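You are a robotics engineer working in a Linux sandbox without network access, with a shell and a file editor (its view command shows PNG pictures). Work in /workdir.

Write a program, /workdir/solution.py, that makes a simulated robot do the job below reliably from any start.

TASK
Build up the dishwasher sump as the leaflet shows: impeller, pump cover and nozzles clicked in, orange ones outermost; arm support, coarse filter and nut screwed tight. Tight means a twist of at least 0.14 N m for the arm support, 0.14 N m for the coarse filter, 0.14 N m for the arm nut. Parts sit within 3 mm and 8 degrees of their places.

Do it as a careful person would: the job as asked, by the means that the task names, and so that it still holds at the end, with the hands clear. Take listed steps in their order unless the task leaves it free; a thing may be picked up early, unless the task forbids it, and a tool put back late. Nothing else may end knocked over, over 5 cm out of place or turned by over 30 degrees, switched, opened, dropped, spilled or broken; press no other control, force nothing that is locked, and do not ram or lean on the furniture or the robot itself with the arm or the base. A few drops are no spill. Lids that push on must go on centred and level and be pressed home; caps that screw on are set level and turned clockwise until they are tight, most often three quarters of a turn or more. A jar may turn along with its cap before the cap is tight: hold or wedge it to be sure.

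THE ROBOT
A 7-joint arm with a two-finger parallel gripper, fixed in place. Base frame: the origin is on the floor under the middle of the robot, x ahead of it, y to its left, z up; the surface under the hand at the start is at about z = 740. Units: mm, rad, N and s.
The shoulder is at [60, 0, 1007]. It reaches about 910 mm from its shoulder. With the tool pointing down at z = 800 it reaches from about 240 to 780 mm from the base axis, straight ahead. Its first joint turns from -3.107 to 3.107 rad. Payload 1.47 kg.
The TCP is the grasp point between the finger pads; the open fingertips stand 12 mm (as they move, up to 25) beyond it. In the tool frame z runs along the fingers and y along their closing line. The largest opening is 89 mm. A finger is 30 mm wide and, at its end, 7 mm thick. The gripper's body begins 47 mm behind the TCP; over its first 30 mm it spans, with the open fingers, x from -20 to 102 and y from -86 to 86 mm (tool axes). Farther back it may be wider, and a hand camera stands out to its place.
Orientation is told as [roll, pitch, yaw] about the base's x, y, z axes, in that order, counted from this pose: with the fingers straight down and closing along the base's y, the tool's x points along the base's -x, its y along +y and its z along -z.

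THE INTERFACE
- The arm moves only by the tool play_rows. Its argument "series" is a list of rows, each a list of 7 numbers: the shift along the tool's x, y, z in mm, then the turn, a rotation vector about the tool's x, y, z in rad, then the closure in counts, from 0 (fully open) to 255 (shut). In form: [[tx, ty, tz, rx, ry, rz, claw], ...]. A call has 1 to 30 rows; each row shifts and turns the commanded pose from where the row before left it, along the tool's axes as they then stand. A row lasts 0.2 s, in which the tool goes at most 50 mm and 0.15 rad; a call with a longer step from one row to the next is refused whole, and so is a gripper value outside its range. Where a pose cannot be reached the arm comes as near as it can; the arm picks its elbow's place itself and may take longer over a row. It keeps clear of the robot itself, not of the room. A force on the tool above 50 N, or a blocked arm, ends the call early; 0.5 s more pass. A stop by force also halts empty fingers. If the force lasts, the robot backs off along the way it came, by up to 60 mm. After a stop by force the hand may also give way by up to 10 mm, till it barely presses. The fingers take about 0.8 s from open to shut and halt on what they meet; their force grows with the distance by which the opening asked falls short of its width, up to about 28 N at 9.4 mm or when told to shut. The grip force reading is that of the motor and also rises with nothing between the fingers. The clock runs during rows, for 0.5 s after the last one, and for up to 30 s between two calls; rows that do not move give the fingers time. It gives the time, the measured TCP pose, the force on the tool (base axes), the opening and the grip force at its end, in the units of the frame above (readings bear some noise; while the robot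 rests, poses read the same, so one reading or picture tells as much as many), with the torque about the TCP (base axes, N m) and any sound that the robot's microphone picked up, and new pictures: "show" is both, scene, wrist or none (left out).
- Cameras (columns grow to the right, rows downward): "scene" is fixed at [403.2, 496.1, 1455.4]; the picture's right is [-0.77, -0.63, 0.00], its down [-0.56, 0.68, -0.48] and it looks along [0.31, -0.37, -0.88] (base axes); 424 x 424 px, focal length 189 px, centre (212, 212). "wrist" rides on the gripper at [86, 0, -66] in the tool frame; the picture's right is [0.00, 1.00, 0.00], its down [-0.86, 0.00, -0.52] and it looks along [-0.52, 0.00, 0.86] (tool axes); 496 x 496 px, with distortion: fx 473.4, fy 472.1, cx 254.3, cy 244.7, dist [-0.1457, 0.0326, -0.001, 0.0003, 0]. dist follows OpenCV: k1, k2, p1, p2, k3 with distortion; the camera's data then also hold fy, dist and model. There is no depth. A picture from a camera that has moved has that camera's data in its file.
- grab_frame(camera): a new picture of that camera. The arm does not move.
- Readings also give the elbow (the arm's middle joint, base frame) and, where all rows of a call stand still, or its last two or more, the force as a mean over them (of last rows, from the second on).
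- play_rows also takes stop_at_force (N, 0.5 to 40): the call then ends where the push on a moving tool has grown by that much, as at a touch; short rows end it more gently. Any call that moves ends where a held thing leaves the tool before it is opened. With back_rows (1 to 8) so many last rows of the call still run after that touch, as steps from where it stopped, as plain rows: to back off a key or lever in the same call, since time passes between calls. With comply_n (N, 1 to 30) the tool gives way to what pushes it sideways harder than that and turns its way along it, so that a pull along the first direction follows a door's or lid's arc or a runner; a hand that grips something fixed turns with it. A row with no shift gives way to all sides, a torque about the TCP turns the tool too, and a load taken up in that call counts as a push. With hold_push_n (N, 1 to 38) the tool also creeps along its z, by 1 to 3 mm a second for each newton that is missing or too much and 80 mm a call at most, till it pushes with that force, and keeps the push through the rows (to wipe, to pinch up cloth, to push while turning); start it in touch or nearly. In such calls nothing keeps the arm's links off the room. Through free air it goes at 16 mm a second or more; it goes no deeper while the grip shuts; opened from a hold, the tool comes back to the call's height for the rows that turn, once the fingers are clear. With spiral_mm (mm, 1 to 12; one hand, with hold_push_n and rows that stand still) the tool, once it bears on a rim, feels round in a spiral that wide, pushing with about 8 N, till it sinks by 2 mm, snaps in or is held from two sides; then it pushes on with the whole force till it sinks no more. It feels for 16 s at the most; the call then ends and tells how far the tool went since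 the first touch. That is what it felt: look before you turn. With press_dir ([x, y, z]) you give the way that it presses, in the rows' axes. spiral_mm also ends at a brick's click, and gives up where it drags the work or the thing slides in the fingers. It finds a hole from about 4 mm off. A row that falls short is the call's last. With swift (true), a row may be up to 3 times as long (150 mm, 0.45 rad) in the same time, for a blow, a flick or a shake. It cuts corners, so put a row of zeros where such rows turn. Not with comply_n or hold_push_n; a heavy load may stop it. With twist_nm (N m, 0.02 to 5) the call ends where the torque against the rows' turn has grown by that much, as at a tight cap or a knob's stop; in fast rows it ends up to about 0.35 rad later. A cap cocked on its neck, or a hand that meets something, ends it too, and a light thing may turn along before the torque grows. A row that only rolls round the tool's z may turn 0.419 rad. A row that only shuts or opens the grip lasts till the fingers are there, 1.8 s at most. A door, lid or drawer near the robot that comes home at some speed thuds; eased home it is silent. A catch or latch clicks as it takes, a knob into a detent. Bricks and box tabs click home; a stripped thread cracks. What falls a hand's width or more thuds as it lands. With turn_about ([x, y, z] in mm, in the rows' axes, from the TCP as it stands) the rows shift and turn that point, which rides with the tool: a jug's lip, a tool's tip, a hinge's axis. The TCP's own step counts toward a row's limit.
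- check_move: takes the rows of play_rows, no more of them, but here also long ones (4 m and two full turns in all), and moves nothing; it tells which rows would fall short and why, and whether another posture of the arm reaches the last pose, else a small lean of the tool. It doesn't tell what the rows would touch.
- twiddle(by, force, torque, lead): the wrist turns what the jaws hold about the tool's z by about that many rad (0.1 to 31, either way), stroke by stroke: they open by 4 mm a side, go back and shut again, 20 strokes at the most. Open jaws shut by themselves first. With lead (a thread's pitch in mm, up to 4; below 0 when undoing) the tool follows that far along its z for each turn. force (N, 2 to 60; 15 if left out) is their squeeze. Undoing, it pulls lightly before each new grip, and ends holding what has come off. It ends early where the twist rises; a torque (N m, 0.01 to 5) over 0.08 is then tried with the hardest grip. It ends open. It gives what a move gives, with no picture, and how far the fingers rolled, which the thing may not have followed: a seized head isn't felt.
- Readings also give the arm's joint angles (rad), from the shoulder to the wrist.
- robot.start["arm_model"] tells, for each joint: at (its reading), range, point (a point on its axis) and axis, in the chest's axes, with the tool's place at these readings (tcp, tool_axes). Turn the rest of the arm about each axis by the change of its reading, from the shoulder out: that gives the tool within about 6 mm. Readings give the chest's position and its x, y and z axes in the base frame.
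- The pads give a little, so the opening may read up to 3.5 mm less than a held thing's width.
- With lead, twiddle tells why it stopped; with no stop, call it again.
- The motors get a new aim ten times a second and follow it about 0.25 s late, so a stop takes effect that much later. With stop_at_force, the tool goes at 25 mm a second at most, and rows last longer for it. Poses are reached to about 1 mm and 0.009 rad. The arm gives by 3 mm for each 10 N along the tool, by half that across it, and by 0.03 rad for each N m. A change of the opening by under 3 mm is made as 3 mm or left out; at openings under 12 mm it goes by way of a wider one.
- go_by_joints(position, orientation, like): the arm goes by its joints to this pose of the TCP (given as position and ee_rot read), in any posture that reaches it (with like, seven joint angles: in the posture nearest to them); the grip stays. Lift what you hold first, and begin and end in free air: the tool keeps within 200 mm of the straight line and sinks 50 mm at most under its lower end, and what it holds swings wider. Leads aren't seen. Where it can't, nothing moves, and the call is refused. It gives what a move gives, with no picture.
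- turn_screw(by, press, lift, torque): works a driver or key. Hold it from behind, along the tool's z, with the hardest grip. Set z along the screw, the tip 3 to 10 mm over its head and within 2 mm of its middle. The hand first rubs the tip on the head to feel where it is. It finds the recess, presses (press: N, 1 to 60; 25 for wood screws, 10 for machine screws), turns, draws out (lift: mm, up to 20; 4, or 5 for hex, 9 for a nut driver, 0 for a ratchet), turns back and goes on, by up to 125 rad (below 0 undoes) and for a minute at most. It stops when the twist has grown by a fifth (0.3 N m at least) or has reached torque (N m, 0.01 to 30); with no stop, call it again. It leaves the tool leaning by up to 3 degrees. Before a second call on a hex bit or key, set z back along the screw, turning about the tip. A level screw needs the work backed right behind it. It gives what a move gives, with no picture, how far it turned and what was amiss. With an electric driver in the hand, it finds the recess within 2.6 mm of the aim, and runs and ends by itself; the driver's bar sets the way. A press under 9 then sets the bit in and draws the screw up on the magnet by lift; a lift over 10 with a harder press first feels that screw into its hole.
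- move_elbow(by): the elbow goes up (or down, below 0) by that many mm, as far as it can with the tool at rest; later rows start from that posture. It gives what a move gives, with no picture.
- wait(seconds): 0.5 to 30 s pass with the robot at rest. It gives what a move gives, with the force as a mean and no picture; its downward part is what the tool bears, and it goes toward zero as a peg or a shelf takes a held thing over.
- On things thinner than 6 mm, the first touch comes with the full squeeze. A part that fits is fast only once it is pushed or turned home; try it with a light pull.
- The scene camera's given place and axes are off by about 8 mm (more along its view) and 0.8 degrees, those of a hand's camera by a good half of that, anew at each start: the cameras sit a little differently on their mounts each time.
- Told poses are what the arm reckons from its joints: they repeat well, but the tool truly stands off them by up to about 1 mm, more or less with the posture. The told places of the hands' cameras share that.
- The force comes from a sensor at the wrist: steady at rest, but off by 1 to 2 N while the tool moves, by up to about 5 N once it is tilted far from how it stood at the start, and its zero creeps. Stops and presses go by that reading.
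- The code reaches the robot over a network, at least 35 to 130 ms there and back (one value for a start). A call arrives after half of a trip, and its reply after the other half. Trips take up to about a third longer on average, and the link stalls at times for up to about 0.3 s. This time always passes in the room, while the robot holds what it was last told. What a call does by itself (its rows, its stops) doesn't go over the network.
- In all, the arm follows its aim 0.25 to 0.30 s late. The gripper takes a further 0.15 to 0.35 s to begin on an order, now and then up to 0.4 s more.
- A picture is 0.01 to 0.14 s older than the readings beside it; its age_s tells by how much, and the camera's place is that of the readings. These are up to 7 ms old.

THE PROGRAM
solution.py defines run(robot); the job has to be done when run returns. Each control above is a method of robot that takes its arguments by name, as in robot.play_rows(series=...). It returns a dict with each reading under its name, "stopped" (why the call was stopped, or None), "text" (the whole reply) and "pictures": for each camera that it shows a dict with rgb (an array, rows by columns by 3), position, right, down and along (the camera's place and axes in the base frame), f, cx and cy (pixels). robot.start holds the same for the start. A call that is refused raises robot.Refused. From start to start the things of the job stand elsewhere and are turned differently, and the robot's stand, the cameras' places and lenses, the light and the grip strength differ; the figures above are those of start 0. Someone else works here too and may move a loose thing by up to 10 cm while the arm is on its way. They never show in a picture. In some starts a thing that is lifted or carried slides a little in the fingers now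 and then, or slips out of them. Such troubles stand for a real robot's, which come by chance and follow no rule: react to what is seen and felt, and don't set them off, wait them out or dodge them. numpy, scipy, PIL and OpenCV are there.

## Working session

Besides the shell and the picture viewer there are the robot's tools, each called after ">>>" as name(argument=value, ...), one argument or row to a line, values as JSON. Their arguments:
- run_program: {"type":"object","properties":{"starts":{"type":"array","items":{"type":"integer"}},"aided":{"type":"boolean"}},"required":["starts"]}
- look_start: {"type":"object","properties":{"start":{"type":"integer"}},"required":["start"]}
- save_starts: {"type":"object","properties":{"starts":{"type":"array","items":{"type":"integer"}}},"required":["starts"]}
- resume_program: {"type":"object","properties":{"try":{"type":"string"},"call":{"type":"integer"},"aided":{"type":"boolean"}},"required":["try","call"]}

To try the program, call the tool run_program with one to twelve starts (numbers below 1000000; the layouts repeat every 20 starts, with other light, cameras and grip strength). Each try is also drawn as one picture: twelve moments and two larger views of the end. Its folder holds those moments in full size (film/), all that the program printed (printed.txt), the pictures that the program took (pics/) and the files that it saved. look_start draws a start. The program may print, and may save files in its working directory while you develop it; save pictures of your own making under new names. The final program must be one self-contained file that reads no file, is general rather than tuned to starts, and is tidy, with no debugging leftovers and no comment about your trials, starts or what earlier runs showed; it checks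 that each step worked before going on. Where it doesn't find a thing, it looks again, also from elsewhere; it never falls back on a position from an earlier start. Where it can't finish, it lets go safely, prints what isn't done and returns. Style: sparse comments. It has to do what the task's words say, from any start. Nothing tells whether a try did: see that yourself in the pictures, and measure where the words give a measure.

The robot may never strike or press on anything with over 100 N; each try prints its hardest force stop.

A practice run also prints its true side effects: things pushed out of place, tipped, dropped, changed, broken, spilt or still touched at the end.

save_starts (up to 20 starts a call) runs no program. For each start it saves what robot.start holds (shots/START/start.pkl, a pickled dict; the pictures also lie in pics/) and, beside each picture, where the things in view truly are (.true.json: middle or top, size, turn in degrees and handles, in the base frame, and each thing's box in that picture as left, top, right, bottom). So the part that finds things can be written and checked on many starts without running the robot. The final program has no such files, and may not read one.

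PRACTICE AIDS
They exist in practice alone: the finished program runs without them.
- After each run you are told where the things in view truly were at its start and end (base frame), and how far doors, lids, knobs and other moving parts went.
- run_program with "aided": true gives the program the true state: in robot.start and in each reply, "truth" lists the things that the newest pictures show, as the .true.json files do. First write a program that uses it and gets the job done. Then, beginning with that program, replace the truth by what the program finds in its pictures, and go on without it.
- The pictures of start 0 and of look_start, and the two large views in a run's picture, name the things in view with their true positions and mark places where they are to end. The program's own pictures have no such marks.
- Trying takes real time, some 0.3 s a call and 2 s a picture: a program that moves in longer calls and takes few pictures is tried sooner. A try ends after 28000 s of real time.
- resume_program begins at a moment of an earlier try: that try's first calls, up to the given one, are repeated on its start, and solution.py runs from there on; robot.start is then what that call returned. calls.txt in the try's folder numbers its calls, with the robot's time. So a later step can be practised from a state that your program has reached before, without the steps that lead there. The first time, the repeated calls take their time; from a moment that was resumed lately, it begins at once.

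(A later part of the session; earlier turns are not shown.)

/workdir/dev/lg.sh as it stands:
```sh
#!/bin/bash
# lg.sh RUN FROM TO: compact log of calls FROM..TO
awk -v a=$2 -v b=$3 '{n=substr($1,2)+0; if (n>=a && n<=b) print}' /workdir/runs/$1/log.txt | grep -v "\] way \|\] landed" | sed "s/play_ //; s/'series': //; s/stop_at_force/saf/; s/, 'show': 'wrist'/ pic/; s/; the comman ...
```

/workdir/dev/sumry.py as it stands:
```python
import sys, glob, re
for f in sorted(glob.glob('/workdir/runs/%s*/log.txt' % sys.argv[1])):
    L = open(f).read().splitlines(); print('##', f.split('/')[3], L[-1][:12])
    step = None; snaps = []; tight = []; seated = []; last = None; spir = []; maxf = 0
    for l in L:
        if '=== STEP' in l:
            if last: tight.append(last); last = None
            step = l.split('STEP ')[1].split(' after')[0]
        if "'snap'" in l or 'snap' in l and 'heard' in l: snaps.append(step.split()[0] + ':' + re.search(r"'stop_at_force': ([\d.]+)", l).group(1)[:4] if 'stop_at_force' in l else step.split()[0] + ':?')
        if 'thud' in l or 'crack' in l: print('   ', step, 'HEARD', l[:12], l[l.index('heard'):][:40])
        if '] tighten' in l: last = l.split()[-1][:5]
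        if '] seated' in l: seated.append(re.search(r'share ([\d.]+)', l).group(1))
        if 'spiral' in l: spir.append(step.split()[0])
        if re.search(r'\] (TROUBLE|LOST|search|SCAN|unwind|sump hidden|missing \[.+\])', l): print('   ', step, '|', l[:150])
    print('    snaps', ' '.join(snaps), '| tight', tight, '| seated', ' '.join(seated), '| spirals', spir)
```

>>> run_program(
  starts=[240,242,245,246,250,251,253,256,257,258],
  aided=true,
)

```text
start 240: the program ran to its end; ended at 1102 s after 463 calls; force stops 0; side effects: none; picture: runs/037_start240/film.png
truly, at the start (base frame, mm): dishwasher sump middle [550.0, -7.0, 776.0], turned -88.0 degrees; diverter disc middle [748.0, -82.0, 748.0], turned -129.0 degrees; filter screen middle [578.0, 409.0, 748.0], turned 97.0 degrees; fine filter middle [672.0, -260.0, 783.0], turned 63.0 degrees; bearing ring middle [406.0, 478.0, 745.0], turned 11.0 degrees; spray arm middle [385.0, 100.0, 750.0], turned -90.0 degrees; thrust washer middle [329.0, 212.0, 744.0], turned 9.0 degrees; pump cover middle [392.0, -369.0, 752.0], turned -138.0 degrees; arm support middle [507.0, -322.0, 765.0], turned 175.0 degrees; coarse filter middle [386.0, -209.0, 774.0], turned -144.0 degrees; blue nozzle middle [486.0, 167.0, 749.0], turned -113.0 degrees; blue nozzle middle [617.0, 189.0, 749.0], turned 56.0 degrees; blue nozzle middle [318.0, 293.0, 749.0], turned 143.0 degrees; orange nozzle middle [320.0, 365.0, 749.0], turned 26.0 degrees; arm nut middle [535.0, 612.0, 748.0], turned -34.0 degrees; nozzle holder middle [398.0, 365.0, 745.0], turned -90.0 degrees
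truly, at the end (base frame, mm): dishwasher sump middle [549.0, -7.0, 776.0], turned -88.0 degrees; filter screen middle [550.0, -7.0, 814.0], turned -88.0 degrees; fine filter middle [546.0, 63.0, 787.0], turned 98.0 degrees; spray arm middle [552.0, -72.0, 866.0], turned -85.0 degrees; thrust washer middle [552.0, -71.0, 880.0], turned -51.0 degrees; coarse filter middle [546.0, 63.0, 799.0], turned -32.0 degrees; orange nozzle middle [540.0, 67.0, 875.0], turned 128.0 degrees; blue nozzle middle [556.0, -122.0, 875.0], turned -18.0 degrees; blue nozzle middle [560.0, -166.0, 875.0], turned -179.0 degrees; blue nozzle middle [547.0, -22.0, 875.0], turned 160.0 degrees; blue nozzle middle [544.0, 22.0, 875.0], turned 103.0 degrees; arm nut middle [552.0, -72.0, 893.0], turned 57.0 degrees

start 242: the program ran to its end; ended at 1050 s after 460 calls; force stops 0; side effects: none; picture: runs/037_start242/film.png
truly, at the start (base frame, mm): dishwasher sump middle [428.0, 386.0, 776.0], turned -51.0 degrees; check valve middle [766.0, 177.0, 752.0], turned 6.0 degrees; diverter disc middle [502.0, 184.0, 748.0], turned -45.0 degrees; filter screen middle [92.0, 711.0, 748.0], turned 136.0 degrees; fine filter middle [668.0, 211.0, 783.0], turned -101.0 degrees; bearing ring middle [-6.0, 450.0, 745.0], turned -113.0 degrees; spray arm middle [272.0, 259.0, 750.0], turned 120.0 degrees; pump impeller middle [418.0, 60.0, 749.0], turned 145.0 degrees; pump cover middle [503.0, -1.0, 752.0], turned -150.0 degrees; arm support middle [662.0, -39.0, 765.0], turned -16.0 degrees; coarse filter middle [594.0, 107.0, 774.0], turned 14.0 degrees; arm nut middle [-38.0, 618.0, 748.0], turned 98.0 degrees
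truly, at the end (base frame, mm): dishwasher sump middle [428.0, 384.0, 776.0], turned -51.0 degrees; filter screen middle [428.0, 384.0, 814.0], turned -51.0 degrees; fine filter middle [384.0, 439.0, 787.0], turned -67.0 degrees; spray arm middle [469.0, 333.0, 866.0], turned -50.0 degrees; thrust washer middle [469.0, 333.0, 880.0], turned 10.0 degrees; coarse filter middle [384.0, 439.0, 799.0], turned -176.0 degrees; orange nozzle middle [379.0, 440.0, 875.0], turned -121.0 degrees; blue nozzle middle [408.0, 406.0, 875.0], turned -42.0 degrees; blue nozzle middle [437.0, 371.0, 875.0], turned 131.0 degrees; blue nozzle middle [501.0, 295.0, 875.0], turned -54.0 degrees; blue nozzle middle [530.0, 261.0, 875.0], turned -48.0 degrees; arm nut middle [469.0, 334.0, 893.0], turned 156.0 degrees
Trying again, as the bearing ring did not go in.

start 245: the program ran to its end; ended at 1172 s after 495 calls; force stops 0; side effects: none; picture: runs/037_start245/film.png
truly, at the start (base frame, mm): dishwasher sump middle [537.0, 66.0, 776.0], turned -81.0 degrees; check valve middle [613.0, -154.0, 752.0], turned -86.0 degrees; diverter disc middle [429.0, -190.0, 748.0], turned 166.0 degrees; filter screen middle [582.0, 405.0, 748.0], turned -92.0 degrees; fine filter middle [602.0, -334.0, 783.0], turned -74.0 degrees; bearing ring middle [309.0, 325.0, 745.0], turned -148.0 degrees; spray arm middle [377.0, 110.0, 750.0], turned -89.0 degrees; thrust washer middle [492.0, 642.0, 744.0], turned -33.0 degrees; pump impeller middle [516.0, -169.0, 749.0], turned -97.0 degrees; pump cover middle [312.0, -169.0, 752.0], turned 149.0 degrees; arm support middle [699.0, -205.0, 765.0], turned -156.0 degrees; coarse filter middle [442.0, -349.0, 774.0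], turned 141.0 degrees; arm nut middle [346.0, 638.0, 748.0], turned -178.0 degrees
truly, at the end (base frame, mm): dishwasher sump middle [536.0, 66.0, 776.0], turned -81.0 degrees; filter screen middle [536.0, 65.0, 814.0], turned -81.0 degrees; fine filter middle [526.0, 135.0, 787.0], turned -36.0 degrees; spray arm middle [547.0, 1.0, 866.0], turned -80.0 degrees; thrust washer middle [547.0, 2.0, 880.0], turned -115.0 degrees; coarse filter middle [525.0, 135.0, 799.0], turned 154.0 degrees; orange nozzle middle [522.0, 139.0, 875.0], turned 39.0 degrees; blue nozzle middle [530.0, 95.0, 875.0], turned 104.0 degrees; blue nozzle middle [563.0, -92.0, 875.0], turned -140.0 degrees; blue nozzle middle [555.0, -48.0, 875.0], turned 166.0 degrees; blue nozzle middle [538.0, 50.0, 876.0], turned -129.0 degrees; arm nut middle [547.0, 2.0, 893.0], turned -100.0 degrees
Trying again, as a move was stopped in row 12: the held thing left the tool; the commanded pose is now the measured one.
The blue nozzle has slipped out of the fingers.

start 246: the program ran to its end; ended at 1056 s after 449 calls; force stops 0; side effects: none; picture: runs/037_start246/film.png
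truly, at the start (base frame, mm): dishwasher sump middle [580.0, 2.0, 776.0], turned -92.0 degrees; check valve middle [411.0, -292.0, 752.0], turned 175.0 degrees; diverter disc middle [365.0, -388.0, 748.0], turned -61.0 degrees; filter screen middle [570.0, 310.0, 748.0], turned -90.0 degrees; fine filter middle [666.0, -439.0, 783.0], turned 163.0 degrees; spray arm middle [412.0, -61.0, 750.0], turned -94.0 degrees; pump impeller middle [519.0, -458.0, 749.0], turned 173.0 degrees; pump cover middle [766.0, -307.0, 752.0], turned -144.0 degrees; arm support middle [593.0, -220.0, 765.0], turned -164.0 degrees; coarse filter middle [480.0, -325.0, 791.0], turned -91.0 degrees; blue nozzle middle [381.0, 180.0, 749.0], turned 137.0 degrees; nozzle holder middle [398.0, 265.0, 745.0], turned -90.0 degrees
truly, at the end (base frame, mm): dishwasher sump middle [580.0, 2.0, 776.0], turned -92.0 degrees; filter screen middle [580.0, 2.0, 814.0], turned -92.0 degrees; fine filter middle [581.0, 72.0, 787.0], turned -154.0 degrees; spray arm middle [578.0, -63.0, 866.0], turned 86.0 degrees; thrust washer middle [579.0, -63.0, 880.0], turned -7.0 degrees; arm support middle [578.0, -63.0, 839.0], turned 20.0 degrees; coarse filter middle [582.0, 72.0, 799.0], turned 142.0 degrees; orange nozzle middle [587.0, 76.0, 875.0], turned -135.0 degrees; blue nozzle middle [575.0, -113.0, 875.0], turned -134.0 degrees; blue nozzle middle [581.0, -13.0, 875.0], turned 90.0 degrees; blue nozzle middle [584.0, 32.0, 875.0], turned -114.0 degrees; arm nut middle [578.0, -63.0, 893.0], turned -31.0 degrees

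start 250: the program ran to its end; ended at 1380 s after 568 calls; force stops 0; side effects: none; picture: runs/037_start250/film.png
truly, at the start (base frame, mm): dishwasher sump middle [592.0, 61.0, 776.0], turned -88.0 degrees; check valve middle [685.0, -418.0, 752.0], turned -42.0 degrees; diverter disc middle [443.0, -296.0, 748.0], turned -77.0 degrees; filter screen middle [620.0, 360.0, 748.0], turned -90.0 degrees; fine filter middle [574.0, -385.0, 783.0], turned 24.0 degrees; spray arm middle [446.0, 35.0, 750.0], turned -87.0 degrees; pump impeller middle [508.0, -170.0, 749.0], turned -90.0 degrees; pump cover middle [428.0, -418.0, 752.0], turned -79.0 degrees; arm support middle [776.0, -192.0, 765.0], turned -63.0 degrees; coarse filter middle [637.0, -250.0, 774.0], turned -24.0 degrees; arm nut middle [367.0, 321.0, 748.0], turned 124.0 degrees
truly, at the end (base frame, mm): dishwasher sump middle [592.0, 61.0, 776.0], turned -88.0 degrees; filter screen middle [591.0, 61.0, 814.0], turned -88.0 degrees; fine filter middle [590.0, 131.0, 787.0], turned 71.0 degrees; spray arm middle [594.0, -4.0, 866.0], turned -89.0 degrees; thrust washer middle [594.0, -4.0, 880.0], turned 13.0 degrees; coarse filter middle [589.0, 131.0, 799.0], turned 143.0 degrees; orange nozzle middle [597.0, -144.0, 875.0], turned 33.0 degrees; blue nozzle middle [595.0, -54.0, 875.0], turned -84.0 degrees; blue nozzle middle [592.0, 46.0, 875.0], turned 50.0 degrees; blue nozzle middle [591.0, 91.0, 875.0], turned 144.0 degrees; orange nozzle middle [590.0, 136.0, 875.0], turned -30.0 degrees; arm nut middle [594.0, -4.0, 893.0], turned -125.0 degrees
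Trying again, as the pump cover did not click in.
Trying again, as the orange nozzle could not be taken up.

start 251: the program ran to its end; ended at 1109 s after 491 calls; force stops 0; side effects: none; picture: runs/037_start251/film.png
truly, at the start (base frame, mm): dishwasher sump middle [505.0, 96.0, 776.0], turned -91.0 degrees; check valve middle [332.0, -307.0, 752.0], turned -7.0 degrees; diverter disc middle [403.0, -117.0, 748.0], turned -45.0 degrees; filter screen middle [490.0, 418.0, 748.0], turned -95.0 degrees; fine filter middle [648.0, -275.0, 783.0], turned 119.0 degrees; spray arm middle [332.0, 123.0, 750.0], turned -97.0 degrees; pump impeller middle [260.0, -293.0, 749.0], turned 100.0 degrees; pump cover middle [302.0, -181.0, 752.0], turned -115.0 degrees; arm support middle [672.0, -116.0, 765.0], turned 4.0 degrees; coarse filter middle [426.0, -271.0, 774.0], turned -58.0 degrees
truly, at the end (base frame, mm): dishwasher sump middle [505.0, 96.0, 776.0], turned -91.0 degrees; filter screen middle [505.0, 96.0, 814.0], turned -92.0 degrees; fine filter middle [507.0, 166.0, 787.0], turned 162.0 degrees; spray arm middle [503.0, 31.0, 866.0], turned 89.0 degrees; thrust washer middle [504.0, 31.0, 880.0], turned 0.0 degrees; coarse filter middle [507.0, 166.0, 799.0], turned 158.0 degrees; blue nozzle middle [502.0, -19.0, 875.0], turned -127.0 degrees; blue nozzle middle [505.0, 126.0, 875.0], turned 142.0 degrees; blue nozzle middle [501.0, -64.0, 875.0], turned -112.0 degrees; blue nozzle middle [504.0, 81.0, 875.0], turned -133.0 degrees; orange nozzle middle [506.0, 171.0, 875.0], turned 82.0 degrees; arm nut middle [503.0, 31.0, 893.0], turned -140.0 degrees; sump leaflet middle [729.0, 195.0, 873.0], turned -94.0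 degrees
Trying again, as the orange nozzle did not click in.

start 253: the program ran to its end; ended at 1097 s after 474 calls; force stops 0; side effects: none; picture: runs/037_start253/film.png
truly, at the start (base frame, mm): dishwasher sump middle [579.0, 207.0, 776.0], turned -90.0 degrees; check valve middle [574.0, -286.0, 752.0], turned 60.0 degrees; diverter disc middle [584.0, -83.0, 748.0], turned -131.0 degrees; filter screen middle [584.0, 533.0, 748.0], turned -96.0 degrees; fine filter middle [740.0, -141.0, 783.0], turned 115.0 degrees; spray arm middle [366.0, 88.0, 750.0], turned -100.0 degrees; pump impeller middle [629.0, 27.0, 749.0], turned 163.0 degrees; pump cover middle [352.0, -123.0, 752.0], turned -37.0 degrees; arm support middle [768.0, 33.0, 765.0], turned -113.0 degrees; coarse filter middle [467.0, -187.0, 774.0], turned -37.0 degrees
truly, at the end (base frame, mm): dishwasher sump middle [579.0, 207.0, 776.0], turned -90.0 degrees; filter screen middle [579.0, 207.0, 814.0], turned -90.0 degrees; spray arm middle [578.0, 142.0, 866.0], turned 90.0 degrees; thrust washer middle [579.0, 142.0, 880.0], turned 46.0 degrees; coarse filter middle [579.0, 277.0, 799.0], turned 160.0 degrees; orange nozzle middle [578.0, 2.0, 875.0], turned -114.0 degrees; blue nozzle middle [578.0, 47.0, 875.0], turned -38.0 degrees; blue nozzle middle [578.0, 192.0, 876.0], turned 128.0 degrees; blue nozzle middle [578.0, 92.0, 875.0], turned -137.0 degrees; arm nut middle [579.0, 142.0, 893.0], turned -115.0 degrees; sump leaflet middle [829.0, 357.0, 873.0], turned -90.0 degrees

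start 256: the program ran to its end; ended at 1067 s after 473 calls; force stops 0; side effects: none; picture: runs/037_start256/film.png
truly, at the start (base frame, mm): dishwasher sump middle [567.0, 196.0, 776.0], turned -89.0 degrees; diverter disc middle [370.0, -126.0, 748.0], turned 133.0 degrees; filter screen middle [570.0, 510.0, 748.0], turned -90.0 degrees; fine filter middle [744.0, -179.0, 783.0], turned 147.0 degrees; spray arm middle [385.0, 200.0, 750.0], turned -90.0 degrees; thrust washer middle [322.0, 359.0, 744.0], turned -156.0 degrees; pump impeller middle [322.0, 159.0, 749.0], turned 178.0 degrees; pump cover middle [531.0, -28.0, 752.0], turned -65.0 degrees; arm support middle [678.0, -22.0, 765.0], turned 33.0 degrees; coarse filter middle [389.0, -284.0, 774.0], turned -127.0 degrees; blue nozzle middle [327.0, 272.0, 749.0], turned -50.0 degrees; orange nozzle middle [449.0, 223.0, 749.0], turned 93.0 degrees; nozzle holder middle [398.0, 465.0, 745.0], turned -90.0 degrees
truly, at the end (base frame, mm): dishwasher sump middle [567.0, 196.0, 776.0], turned -89.0 degrees; filter screen middle [567.0, 196.0, 814.0], turned -89.0 degrees; fine filter middle [566.0, 266.0, 787.0], turned -166.0 degrees; spray arm middle [568.0, 130.0, 866.0], turned 91.0 degrees; thrust washer middle [569.0, 131.0, 880.0], turned 83.0 degrees; coarse filter middle [565.0, 266.0, 799.0], turned 158.0 degrees; orange nozzle middle [566.0, 270.0, 875.0], turned 88.0 degrees; blue nozzle middle [567.0, 180.0, 875.0], turned -53.0 degrees; blue nozzle middle [567.0, 225.0, 875.0], turned -58.0 degrees; blue nozzle middle [570.0, 36.0, 875.0], turned -8.0 degrees; blue nozzle middle [569.0, 81.0, 875.0], turned 100.0 degrees; arm nut middle [568.0, 131.0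, 893.0], turned 132.0 degrees; sump leaflet middle [790.0, 372.0, 873.0], turned -95.0 degrees

start 257: the program ran to its end; ended at 1129 s after 488 calls; force stops 0; side effects: none; picture: runs/037_start257/film.png
truly, at the start (base frame, mm): dishwasher sump middle [486.0, -4.0, 776.0], turned -6.0 degrees; diverter disc middle [401.0, -174.0, 748.0], turned -100.0 degrees; filter screen middle [513.0, 276.0, 748.0], turned -93.0 degrees; fine filter middle [701.0, -448.0, 783.0], turned -117.0 degrees; bearing ring middle [356.0, 337.0, 745.0], turned 162.0 degrees; spray arm middle [282.0, -147.0, 750.0], turned 89.0 degrees; pump impeller middle [558.0, -527.0, 749.0], turned 39.0 degrees; pump cover middle [340.0, -492.0, 752.0], turned 156.0 degrees; arm support middle [703.0, -288.0, 765.0], turned 34.0 degrees; coarse filter middle [378.0, -312.0, 791.0], turned -76.0 degrees; blue nozzle middle [390.0, 430.0, 749.0], turned -75.0 degrees; arm nut middle [525.0, 462.0, 748.0], turned -37.0 degrees; nozzle holder middle [348.0, 215.0, 745.0], turned -90.0 degrees
truly, at the end (base frame, mm): dishwasher sump middle [486.0, -4.0, 776.0], turned -6.0 degrees; filter screen middle [486.0, -4.0, 814.0], turned -6.0 degrees; fine filter middle [417.0, 4.0, 787.0], turned -93.0 degrees; spray arm middle [552.0, -11.0, 866.0], turned -6.0 degrees; thrust washer middle [551.0, -11.0, 880.0], turned -156.0 degrees; coarse filter middle [417.0, 4.0, 799.0], turned 135.0 degrees; orange nozzle middle [412.0, 4.0, 875.0], turned 127.0 degrees; blue nozzle middle [457.0, -1.0, 875.0], turned -42.0 degrees; blue nozzle middle [502.0, -5.0, 875.0], turned -126.0 degrees; blue nozzle middle [601.0, -16.0, 875.0], turned -101.0 degrees; arm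 nut middle [551.0, -11.0, 893.0], turned 57.0 degrees; sump leaflet middle [788.0, 33.0, 873.0], turned -92.0 degrees; nozzle holder middle [348.0, 215.0, 745.0], turned -90.0 degrees
Trying again, as the fingers did not close on the spray arm.

start 258: the program ran to its end; ended at 1106 s after 457 calls; force stops 0; side effects: none; picture: runs/037_start258/film.png
truly, at the start (base frame, mm): dishwasher sump middle [480.0, 24.0, 776.0], turned 91.0 degrees; diverter disc middle [486.0, -457.0, 748.0], turned 167.0 degrees; filter screen middle [527.0, 368.0, 748.0], turned -87.0 degrees; fine filter middle [626.0, -214.0, 783.0], turned 176.0 degrees; bearing ring middle [386.0, 421.0, 745.0], turned -76.0 degrees; spray arm middle [345.0, 50.0, 750.0], turned 89.0 degrees; thrust washer middle [258.0, 344.0, 744.0], turned -125.0 degrees; pump cover middle [325.0, -192.0, 752.0], turned -156.0 degrees; arm support middle [600.0, -362.0, 765.0], turned 129.0 degrees; coarse filter middle [451.0, -287.0, 774.0], turned -91.0 degrees; blue nozzle middle [628.0, 150.0, 749.0], turned 133.0 degrees; arm nut middle [336.0, 530.0, 748.0], turned -50.0 degrees; sump leaflet middle [770.0, 210.0, 873.0], turned -88.0 degrees
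truly, at the end (base frame, mm): dishwasher sump middle [480.0, 25.0, 776.0], turned 91.0 degrees; filter screen middle [479.0, 25.0, 814.0], turned 91.0 degrees; fine filter middle [482.0, -45.0, 787.0], turned -168.0 degrees; spray arm middle [478.0, 90.0, 866.0], turned 89.0 degrees; thrust washer middle [479.0, 90.0, 880.0], turned -75.0 degrees; arm support middle [478.0, 90.0, 839.0], turned 40.0 degrees; coarse filter middle [481.0, -45.0, 799.0], turned 128.0 degrees; blue nozzle middle [479.0, 140.0, 875.0], turned 25.0 degrees; blue nozzle middle [480.0, 185.0, 875.0], turned 43.0 degrees; blue nozzle middle [478.0, 40.0, 875.0], turned -48.0 degrees; blue nozzle middle [477.0, -5.0, 875.0], turned 44.0 degrees; orange nozzle middle [480.0, 230.0, 875.0], turned 156.0 degrees; arm nut middle [478.0, 90.0, 893.0], turned 39.0 degrees; sump leaflet middle [770.0, 210.0, 873.0], turned -88.0 degrees; nozzle holder middle [348.0, 315.0, 745.0], turned -90.0 degrees
```

```bash
cd /workdir/dev; python3 sumry.py 037 | cut -c1-230
```

```text
## 037_start240 [463 1102]  
    snaps 2:20 3:20 10:12 11:12 12:12 13:12 14:12 15:12 | tight ['0.23', '0.22', '0.23'] | seated 0.73 0.68 0.67 0.80 0.53 0.71 0.63 0.68 0.71 0.65 | spirals ['2', '3', '6', '6', '8', '16']
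## 037_start242 [460 1050]  
    3 pump cover | [80 188] search pump cover 2 [523.35 -60.88 752.09]
    8 bearing ring | [222 519] TROUBLE the bearing ring did not go in
    snaps 2:20 3:28.0 10:12 11:12 12:12 13:12 14:12 15:12 | tight ['0.240', '0.22', '0.23'] | seated 0.76 0.67 0.70 0.74 0.59 0.74 0.69 0.72 0.72 0.69 | spirals ['2', '8', '8', '8', '9']
## 037_start245 [495 1172]  
    8 bearing ring | [199 513] search bearing ring 2 [318.01 252.21 744.18]
    13 blue nozzle HEARD [312 746]    heard': 'thud'} 
    13 blue nozzle | [312 746] TROUBLE a move was stopped in row 12: the held thing left the tool; the commanded pose is now the measured one
    13 blue nozzle | [313 747] LOST blue nozzle [551.94 223.01 906.22]
    13 blue nozzle | [316 752] search blue nozzle 2 [573.39 328.55 747.49]
    snaps 2:20 3:28.0 10:12 11:12 12:12 13:12 14:12 15:12 | tight ['0.23', '0.23', '0.22'] | seated 0.76 0.71 0.67 0.79 0.55 0.74 0.67 0.64 0.78 0.68 | spirals ['2', '3', '8', '16']
## 037_start246 [449 1056]  
    11 blue nozzle | [261 620] unwind [ 2.1  -0.39 -1.99  1.86 -0.39  1.14  0.28]
    snaps 2:20 3:20 10:12 11:12 12:12 13:12 14:12 15:12 | tight ['0.23', '0.22', '0.23'] | seated 0.87 0.67 0.67 0.77 0.60 0.67 0.63 0.61 0.77 0.63 | spirals ['3', '5', '8', '8', '16']
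## 037_start250 [568 1380]  
    3 pump cover | [95 257] TROUBLE the pump cover did not click in
    15 orange nozzle | [373 898] search orange nozzle 2 [532.41 619.19 749.31]
    15 orange nozzle | [388 937] search orange nozzle 2 [551.46 457.56 749.31]
    15 orange nozzle | [405 978] search orange nozzle 2 [512.98 432.66 749.31]
    15 orange nozzle | [419 1016] TROUBLE the orange nozzle could not be taken up
    15 orange nozzle | [433 1053] search orange nozzle 12 [515.48 430.52 747.98]
    snaps 2:20 3:28.0 10:12 11:12 12:12 13:12 14:12 15:12 | tight ['0.21', '0.23', '0.22'] | seated 0.69 0.67 0.64 0.73 0.49 0.70 0.62 0.66 0.76 0.60 | spirals ['2', '3', '5']
## 037_start251 [491 1109]  
    None | [9 20] unwind [ 2.04 -0.52 -1.77  1.52 -0.71  1.01  0.4 ]
    15 orange nozzle | [371 832] TROUBLE the orange nozzle did not click in
    snaps 2:20 3:20 10:12 11:12 12:12 13:12 14:12 15:12 | tight ['0.22', '0.23', '0.23'] | seated 0.77 0.64 0.68 0.72 0.57 0.65 0.65 0.65 0.75 0.64 | spirals ['1', '2', '8', '8', '17']
## 037_start253 [474 1097]  
    None | [9 22] unwind [ 2.03 -0.58 -1.71  1.51 -0.79  1.05  0.43]
    snaps 2:14.0 3:20 10:12 11:12 12:12 13:12 14:12 15:12 | tight ['0.22', '0.21', '0.23'] | seated 0.80 0.65 0.71 0.68 0.58 0.74 0.70 0.72 0.71 0.65 | spirals ['1', '2', '3', '16']
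## 037_start256 [473 1067]  
    0 diverter disc | [24 89] search diverter disc 2 [350.68 -72.72 747.49]
    snaps 2:20 3:20 10:12 11:16.7 12:12 13:12 14:12 15:12 | tight ['0.229', '0.240', '0.22'] | seated 0.75 0.67 0.68 0.65 0.54 0.70 0.70 0.67 0.83 0.64 | spirals ['1', '5', '8', '16']
## 037_start257 [488 1128]  
    13 blue nozzle | [328 752] TROUBLE the fingers did not close on the spray arm
    snaps 2:20 3:14.0 10:12 11:12 12:12 13:12 14:12 15:16.7 | tight ['0.229', '0.23', '0.22'] | seated 0.82 0.68 0.75 0.64 0.52 0.71 0.67 0.70 0.84 0.66 | spirals ['1', '2', '3', '5']
## 037_start258 [457 1106]  
    None | [1 1] unwind [ 1.55 -0.54 -1.16  1.71 -0.5   1.66 -2.74]
    snaps 2:20 3:28.0 10:12 11:12 12:12 13:12 14:12 15:12 | tight ['0.23', '0.22', '0.24'] | seated 0.78 0.60 0.68 0.69 0.52 0.70 0.69 0.62 0.74 0.59 | spirals ['3', '5', '16']
```

```bash
cd /workdir/dev; bash lg.sh 037_start250 364 450 210 | grep -v "\. {[0-9]*} p\|\. {[0-9]* pic} p"
```

```text
[364 875] slid [-0.48 0.47 1.86]
[365 877] . {25, 'saf': 6.0} p [586.8, 92.6, 900.5] F [-0.8 1.9 2.4] T [0.16, -0.02, 0.0] w 16.8 STOP in row 7: 
[366 879] . {26, 'saf': 8.399999999999999} p [586.9, 92.3, 898.5] F [-0.8 0.6 1.5] T [0.11, -0.01, -0.01] w 16.8 STOP in row 8: 
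[367 882] . {26, 'saf': 12} p [586.7, 92.1, 894.5] F [-0.8 0.7 1.4] T [0.09, 0.0, -0.02] w 16.8 STOP in row 12: the force on the tool chan {'heard': 'snap'} 
[367 882] in [-0.47 0.15 -5.64]
[369 885] === STEP 15 orange nozzle after call 369 cpu 72
[369 885] route orange nozzle [601.96 569.22 749.31] Hold(width=17, low=9.5, high=16, across=None, along=0.0) 20.0 1.7001256829296283 [531.24 431.04 739.66] False
[371 893] measure #124 orange nozzle share 0.15 tool [1.08 0.13 0.39] rot [0. 0. 0.] ERR [ 70.86 -47.06 -0.69] tilt 0.0/177.0 yaw 0.0/54.0
[373 898] search orange nozzle 2 [532.41 619.19 749.31]
[373 898] route orange nozzle [532.41 619.19 749.31] Hold(width=17, low=9.5, high=16, across=None, along=0.0) 150.0 2.522142691020153 [523.84 424.84 747.98] False
[375 907] measure #125 orange nozzle share 0.73 tool [ 0.73 0.04 -0.43] rot [0. 0. 0.] ERR [-0.42 0.01 0.31] tilt 180.0/180.0 yaw 180.0/54.0
[377 912] . {6, 'saf': 9} p [531.5, 618.3, 771.0] F [-0.1 -0.6 0.2] T [0.09, 0.02, 0.05] w 31.6 
[380 920] still #126 orange nozzle share 0.52 tool [-0.79 -0.93 -0. ] rot [0. 0. 0.] ERR [-0.33 0.45 0.92] tilt 89.8/90.0 yaw -50.6/-50.0
[380 920] sunk #127 orange nozzle share 0.45 tool [ 0.1 -0.86 -0.79] rot [0. 1.51 0. ] ERR [-0.47 0.25 2.09] tilt 88.3/90.0 yaw -56.4/-50.0
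[380 920] slid #128 orange nozzle share 0.59 tool [-1.98 -0.95 1.42] rot [-0. 0.72 -0. ] ERR [ 0.15 0.87 -0.82] tilt 89.1/90.0 yaw -53.4/-50.0
[380 920] load [np.float64(0.5), np.float64(0.42), np.float64(0.49)]
[382 924] . {8, 'saf': 3} p [516.4, 416.3, 765.6] F [-0.1 -1.4 1.1] T [0.06, 0.02, 0.1] w 16.8 STOP in row 7: 
[382 924] put down [ 0.84 -0.3 16.7 ]
[384 926] route orange nozzle [531.24 431.04 747.98] Hold(width=17, low=9.5, high=16, across=None, along=0.0) 85.0 2.210061447345033 [531.24 431.04 739.66] False
[386 931] measure #129 orange nozzle share 0.21 tool [ 9.71 -1.55 -0.86] rot [ 19.4 143.62 9.54] ERR [-14.31 -20.48 -1.02] tilt 57.0/90.0 yaw -120.5/170.0
[388 937] search orange nozzle 2 [551.46 457.56 749.31]
[388 937] route orange nozzle [551.46 457.56 749.31] Hold(width=17, low=9.5, high=16, across=None, along=0.0) 150.0 2.4850060749361553 [523.84 437.25 747.98] False
[390 944] measure #130 orange nozzle share 0.65 tool [-0. -1.4 1.53] rot [30.42 99.45 71.16] ERR [-0.09 0.09 -1.02] tilt 90.0/90.0 yaw -100.1/170.0
[390 944] route orange nozzle [551.91 459.09 747.98] Hold(width=17, low=9.5, high=16, across=None, along=0.0) 85.0 2.6351996002321347 [531.24 431.04 739.66] False
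[392 950] measure #131 orange nozzle share 0.74 tool [-0.22 -0.47 0.02] rot [ 0.02 -0. 0.21] ERR [ 0.41 0.23 -1.02] tilt 90.0/90.0 yaw -100.3/170.0
[394 956] . {6, 'saf': 9} p [549.3, 444.3, 768.7] F [-0.4 -0.7 0.1] T [0.13, -0.07, 0.01] w 31.6 
[397 962] still #132 orange nozzle share 0.74 tool [-1.1 -0.65 0. ] rot [0. 0. 0.] ERR [ 0.36 0.32 -1.98] tilt 11.0/11.0 yaw -39.9/150.0
[397 962] sunk #133 orange nozzle share 0.82 tool [ 0.08 -0.64 -0.95] rot [ 0. 0.65 -0. ] ERR [-0.09 0.69 -0.58] tilt 10.3/11.0 yaw -39.9/150.0
[397 962] slid #134 orange nozzle share 0.83 tool [ 0.43 -0.63 -1.28] rot [ 0. 0.56 -0. ] ERR [-0.27 0.82 -0.15] tilt 10.4/11.0 yaw -39.9/150.0
[397 962] load [np.float64(0.7), np.float64(0.79), np.float64(0.78)]
[399 964] . {8, 'saf': 3} p [519.9, 440.1, 777.2] F [ 0.8 -0.5 1.1] T [0.09, 0.11, 0.0] w 16.8 STOP in row 3: 
[399 964] put down [0.16 0.38 9.25]
[401 967] route orange nozzle [531.24 431.04 749.31] Hold(width=17, low=9.5, high=16, across=None, along=0.0) 0.0 1.5805998895738842 None False
[403 973] measure #135 orange nozzle share 0.17 tool [-0.75 -7.79 0.03] rot [0. 0. 0.] ERR [8.86 1.67 0.31] tilt 0.0/90.0 yaw -40.0/86.0
[405 978] search orange nozzle 2 [512.98 432.66 749.31]
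[405 978] route orange nozzle [512.98 432.66 749.31] Hold(width=17, low=9.5, high=16, across=None, along=0.0) 150.0 2.476157741504702 [523.84 437.25 747.98] False
[407 985] measure #136 orange nozzle share 0.71 tool [ 1.8 -0.89 0.49] rot [ 33.18 -57.72 -163.86] ERR [-0.43 0.77 -1.02] tilt 90.0/90.0 yaw 175.6/86.0
[407 985] route orange nozzle [514.57 432.77 747.98] Hold(width=17, low=9.5, high=16, across=None, along=0.0) 85.0 2.3060886580358164 [531.24 431.04 739.66] False
[409 995] measure #137 orange nozzle share 0.66 tool [-0.25 -0.42 0.02] rot [-0.07 -0.01 -0.76] ERR [-0.22 0.33 -1.02] tilt 90.0/90.0 yaw 176.3/86.0
[411 1000] . {6, 'saf': 9} p [498.7, 433.3, 769.1] F [-0. -0.7 0.1] T [0.11, -0.02, 0.01] w 31.6 
[415 1010] still #138 orange nozzle share 0.65 tool [-3.16 -0.62 -0. ] rot [0. 0. 0.] ERR [ 0.83 0.28 -2.43] tilt 10.8/11.0 yaw -40.0/-86.0
[415 1010] sunk #139 orange nozzle share 0.76 tool [ 0.01 -0.62 -2.78] rot [ 0. 0.05 -0. ] ERR [-0.55 1.44 1.38] tilt 10.8/11.0 yaw -40.0/-86.0
[415 1010] slid #140 orange nozzle share 0.79 tool [-1.09 -0.64 -1.73] rot [-0. 0.62 -0. ] ERR [0.01 1. 0.04] tilt 10.2/11.0 yaw -40.0/-86.0
[415 1010] load [np.float64(0.55), np.float64(0.71), np.float64(0.72)]
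[417 1013] . {8, 'saf': 3} p [520.4, 439.7, 777.0] F [ 0.4 -0.5 0.2] T [0.03, 0.03, 0.02] w 16.8 STOP in row 4: 
[417 1013] put down [0.02 0.55 7.25]
[419 1016] TROUBLE the orange nozzle could not be taken up
[419 1016] route orange nozzle [531.24 431.04 749.31] Hold(width=17, low=9.5, high=16, across=None, along=0.0) 0.0 1.590993140679108 None False
[421 1020] measure #141 orange nozzle share 0.27 tool [-6.89 1.2 0.03] rot [0. 0. 0.] ERR [ 9.48 -0.73 0.31] tilt 0.0/90.0 yaw -40.0/-86.0
[433 1053] search orange nozzle 12 [515.48 430.52 747.98]
[433 1053] route orange nozzle [515.48 430.52 747.98] Hold(width=17, low=9.5, high=16, across=None, along=0.0) -10.0 2.5646757422362736 [531.24 431.04 739.66] False
[435 1063] measure #142 orange nozzle share 0.53 tool [-0.44 0.11 -0.48] rot [17.76 32.71 -9.02] ERR [-0.18 0.59 -1.02] tilt 90.0/90.0 yaw -175.9/-86.0
[435 1063] route orange nozzle [514.82 430.59 747.98] Hold(width=17, low=9.5, high=16, across=None, along=0.0) 85.0 2.5483706107050823 [531.24 431.04 739.66] False
[437 1072] measure #143 orange nozzle share 0.66 tool [ 0.22 -0.23 -0.02] rot [-0.04 0. -0.42] ERR [-0.38 0.34 -1.02] tilt 90.0/90.0 yaw -175.5/-86.0
[439 1078] . {6, 'saf': 9} p [498.3, 429.2, 768.7] F [-0.1 -0.8 0.1] T [0.14, -0.02, 0.02] w 31.6 
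[443 1088] still #144 orange nozzle share 0.72 tool [-2.15 -0.65 -0. ] rot [0. 0. 0.] ERR [ 0.41 0.35 -1.48] tilt 11.0/11.0 yaw -39.7/51.0
[443 1088] sunk #145 orange nozzle share 0.79 tool [ 0.02 -0.59 -1.88] rot [-0. 0.2 0. ] ERR [-0.56 1.09 1.13] tilt 10.8/11.0 yaw -39.7/51.0
[443 1088] slid #146 orange nozzle share 0.80 tool [-0.71 -0.63 -1.18] rot [-0. 0.53 0. ] ERR [-0.17 0.81 0.23] tilt 10.5/11.0 yaw -39.7/51.0
[443 1088] load [np.float64(0.66), np.float64(0.75), np.float64(0.75)]
[445 1091] . {8, 'saf': 3} p [520.3, 440.4, 777.0] F [ 0.8 -0.7 1.6] T [0.12, 0.16, 0.02] w 16.8 STOP in row 4: 
[445 1091] put down [-0.12 1.13 7.22]
[447 1093] route orange nozzle [531.24 431.04 749.31] Hold(width=17, low=9.5, high=16, across=None, along=0.0) 0.0 1.6015438405978162 None False
[449 1100] measure #147 orange nozzle share 0.64 tool [ 1.18 -0.44 -0. ] rot [0. 0. 0.] ERR [-0.3 1.18 -0.69] tilt 0.0/0.0 yaw -40.0/51.0
```

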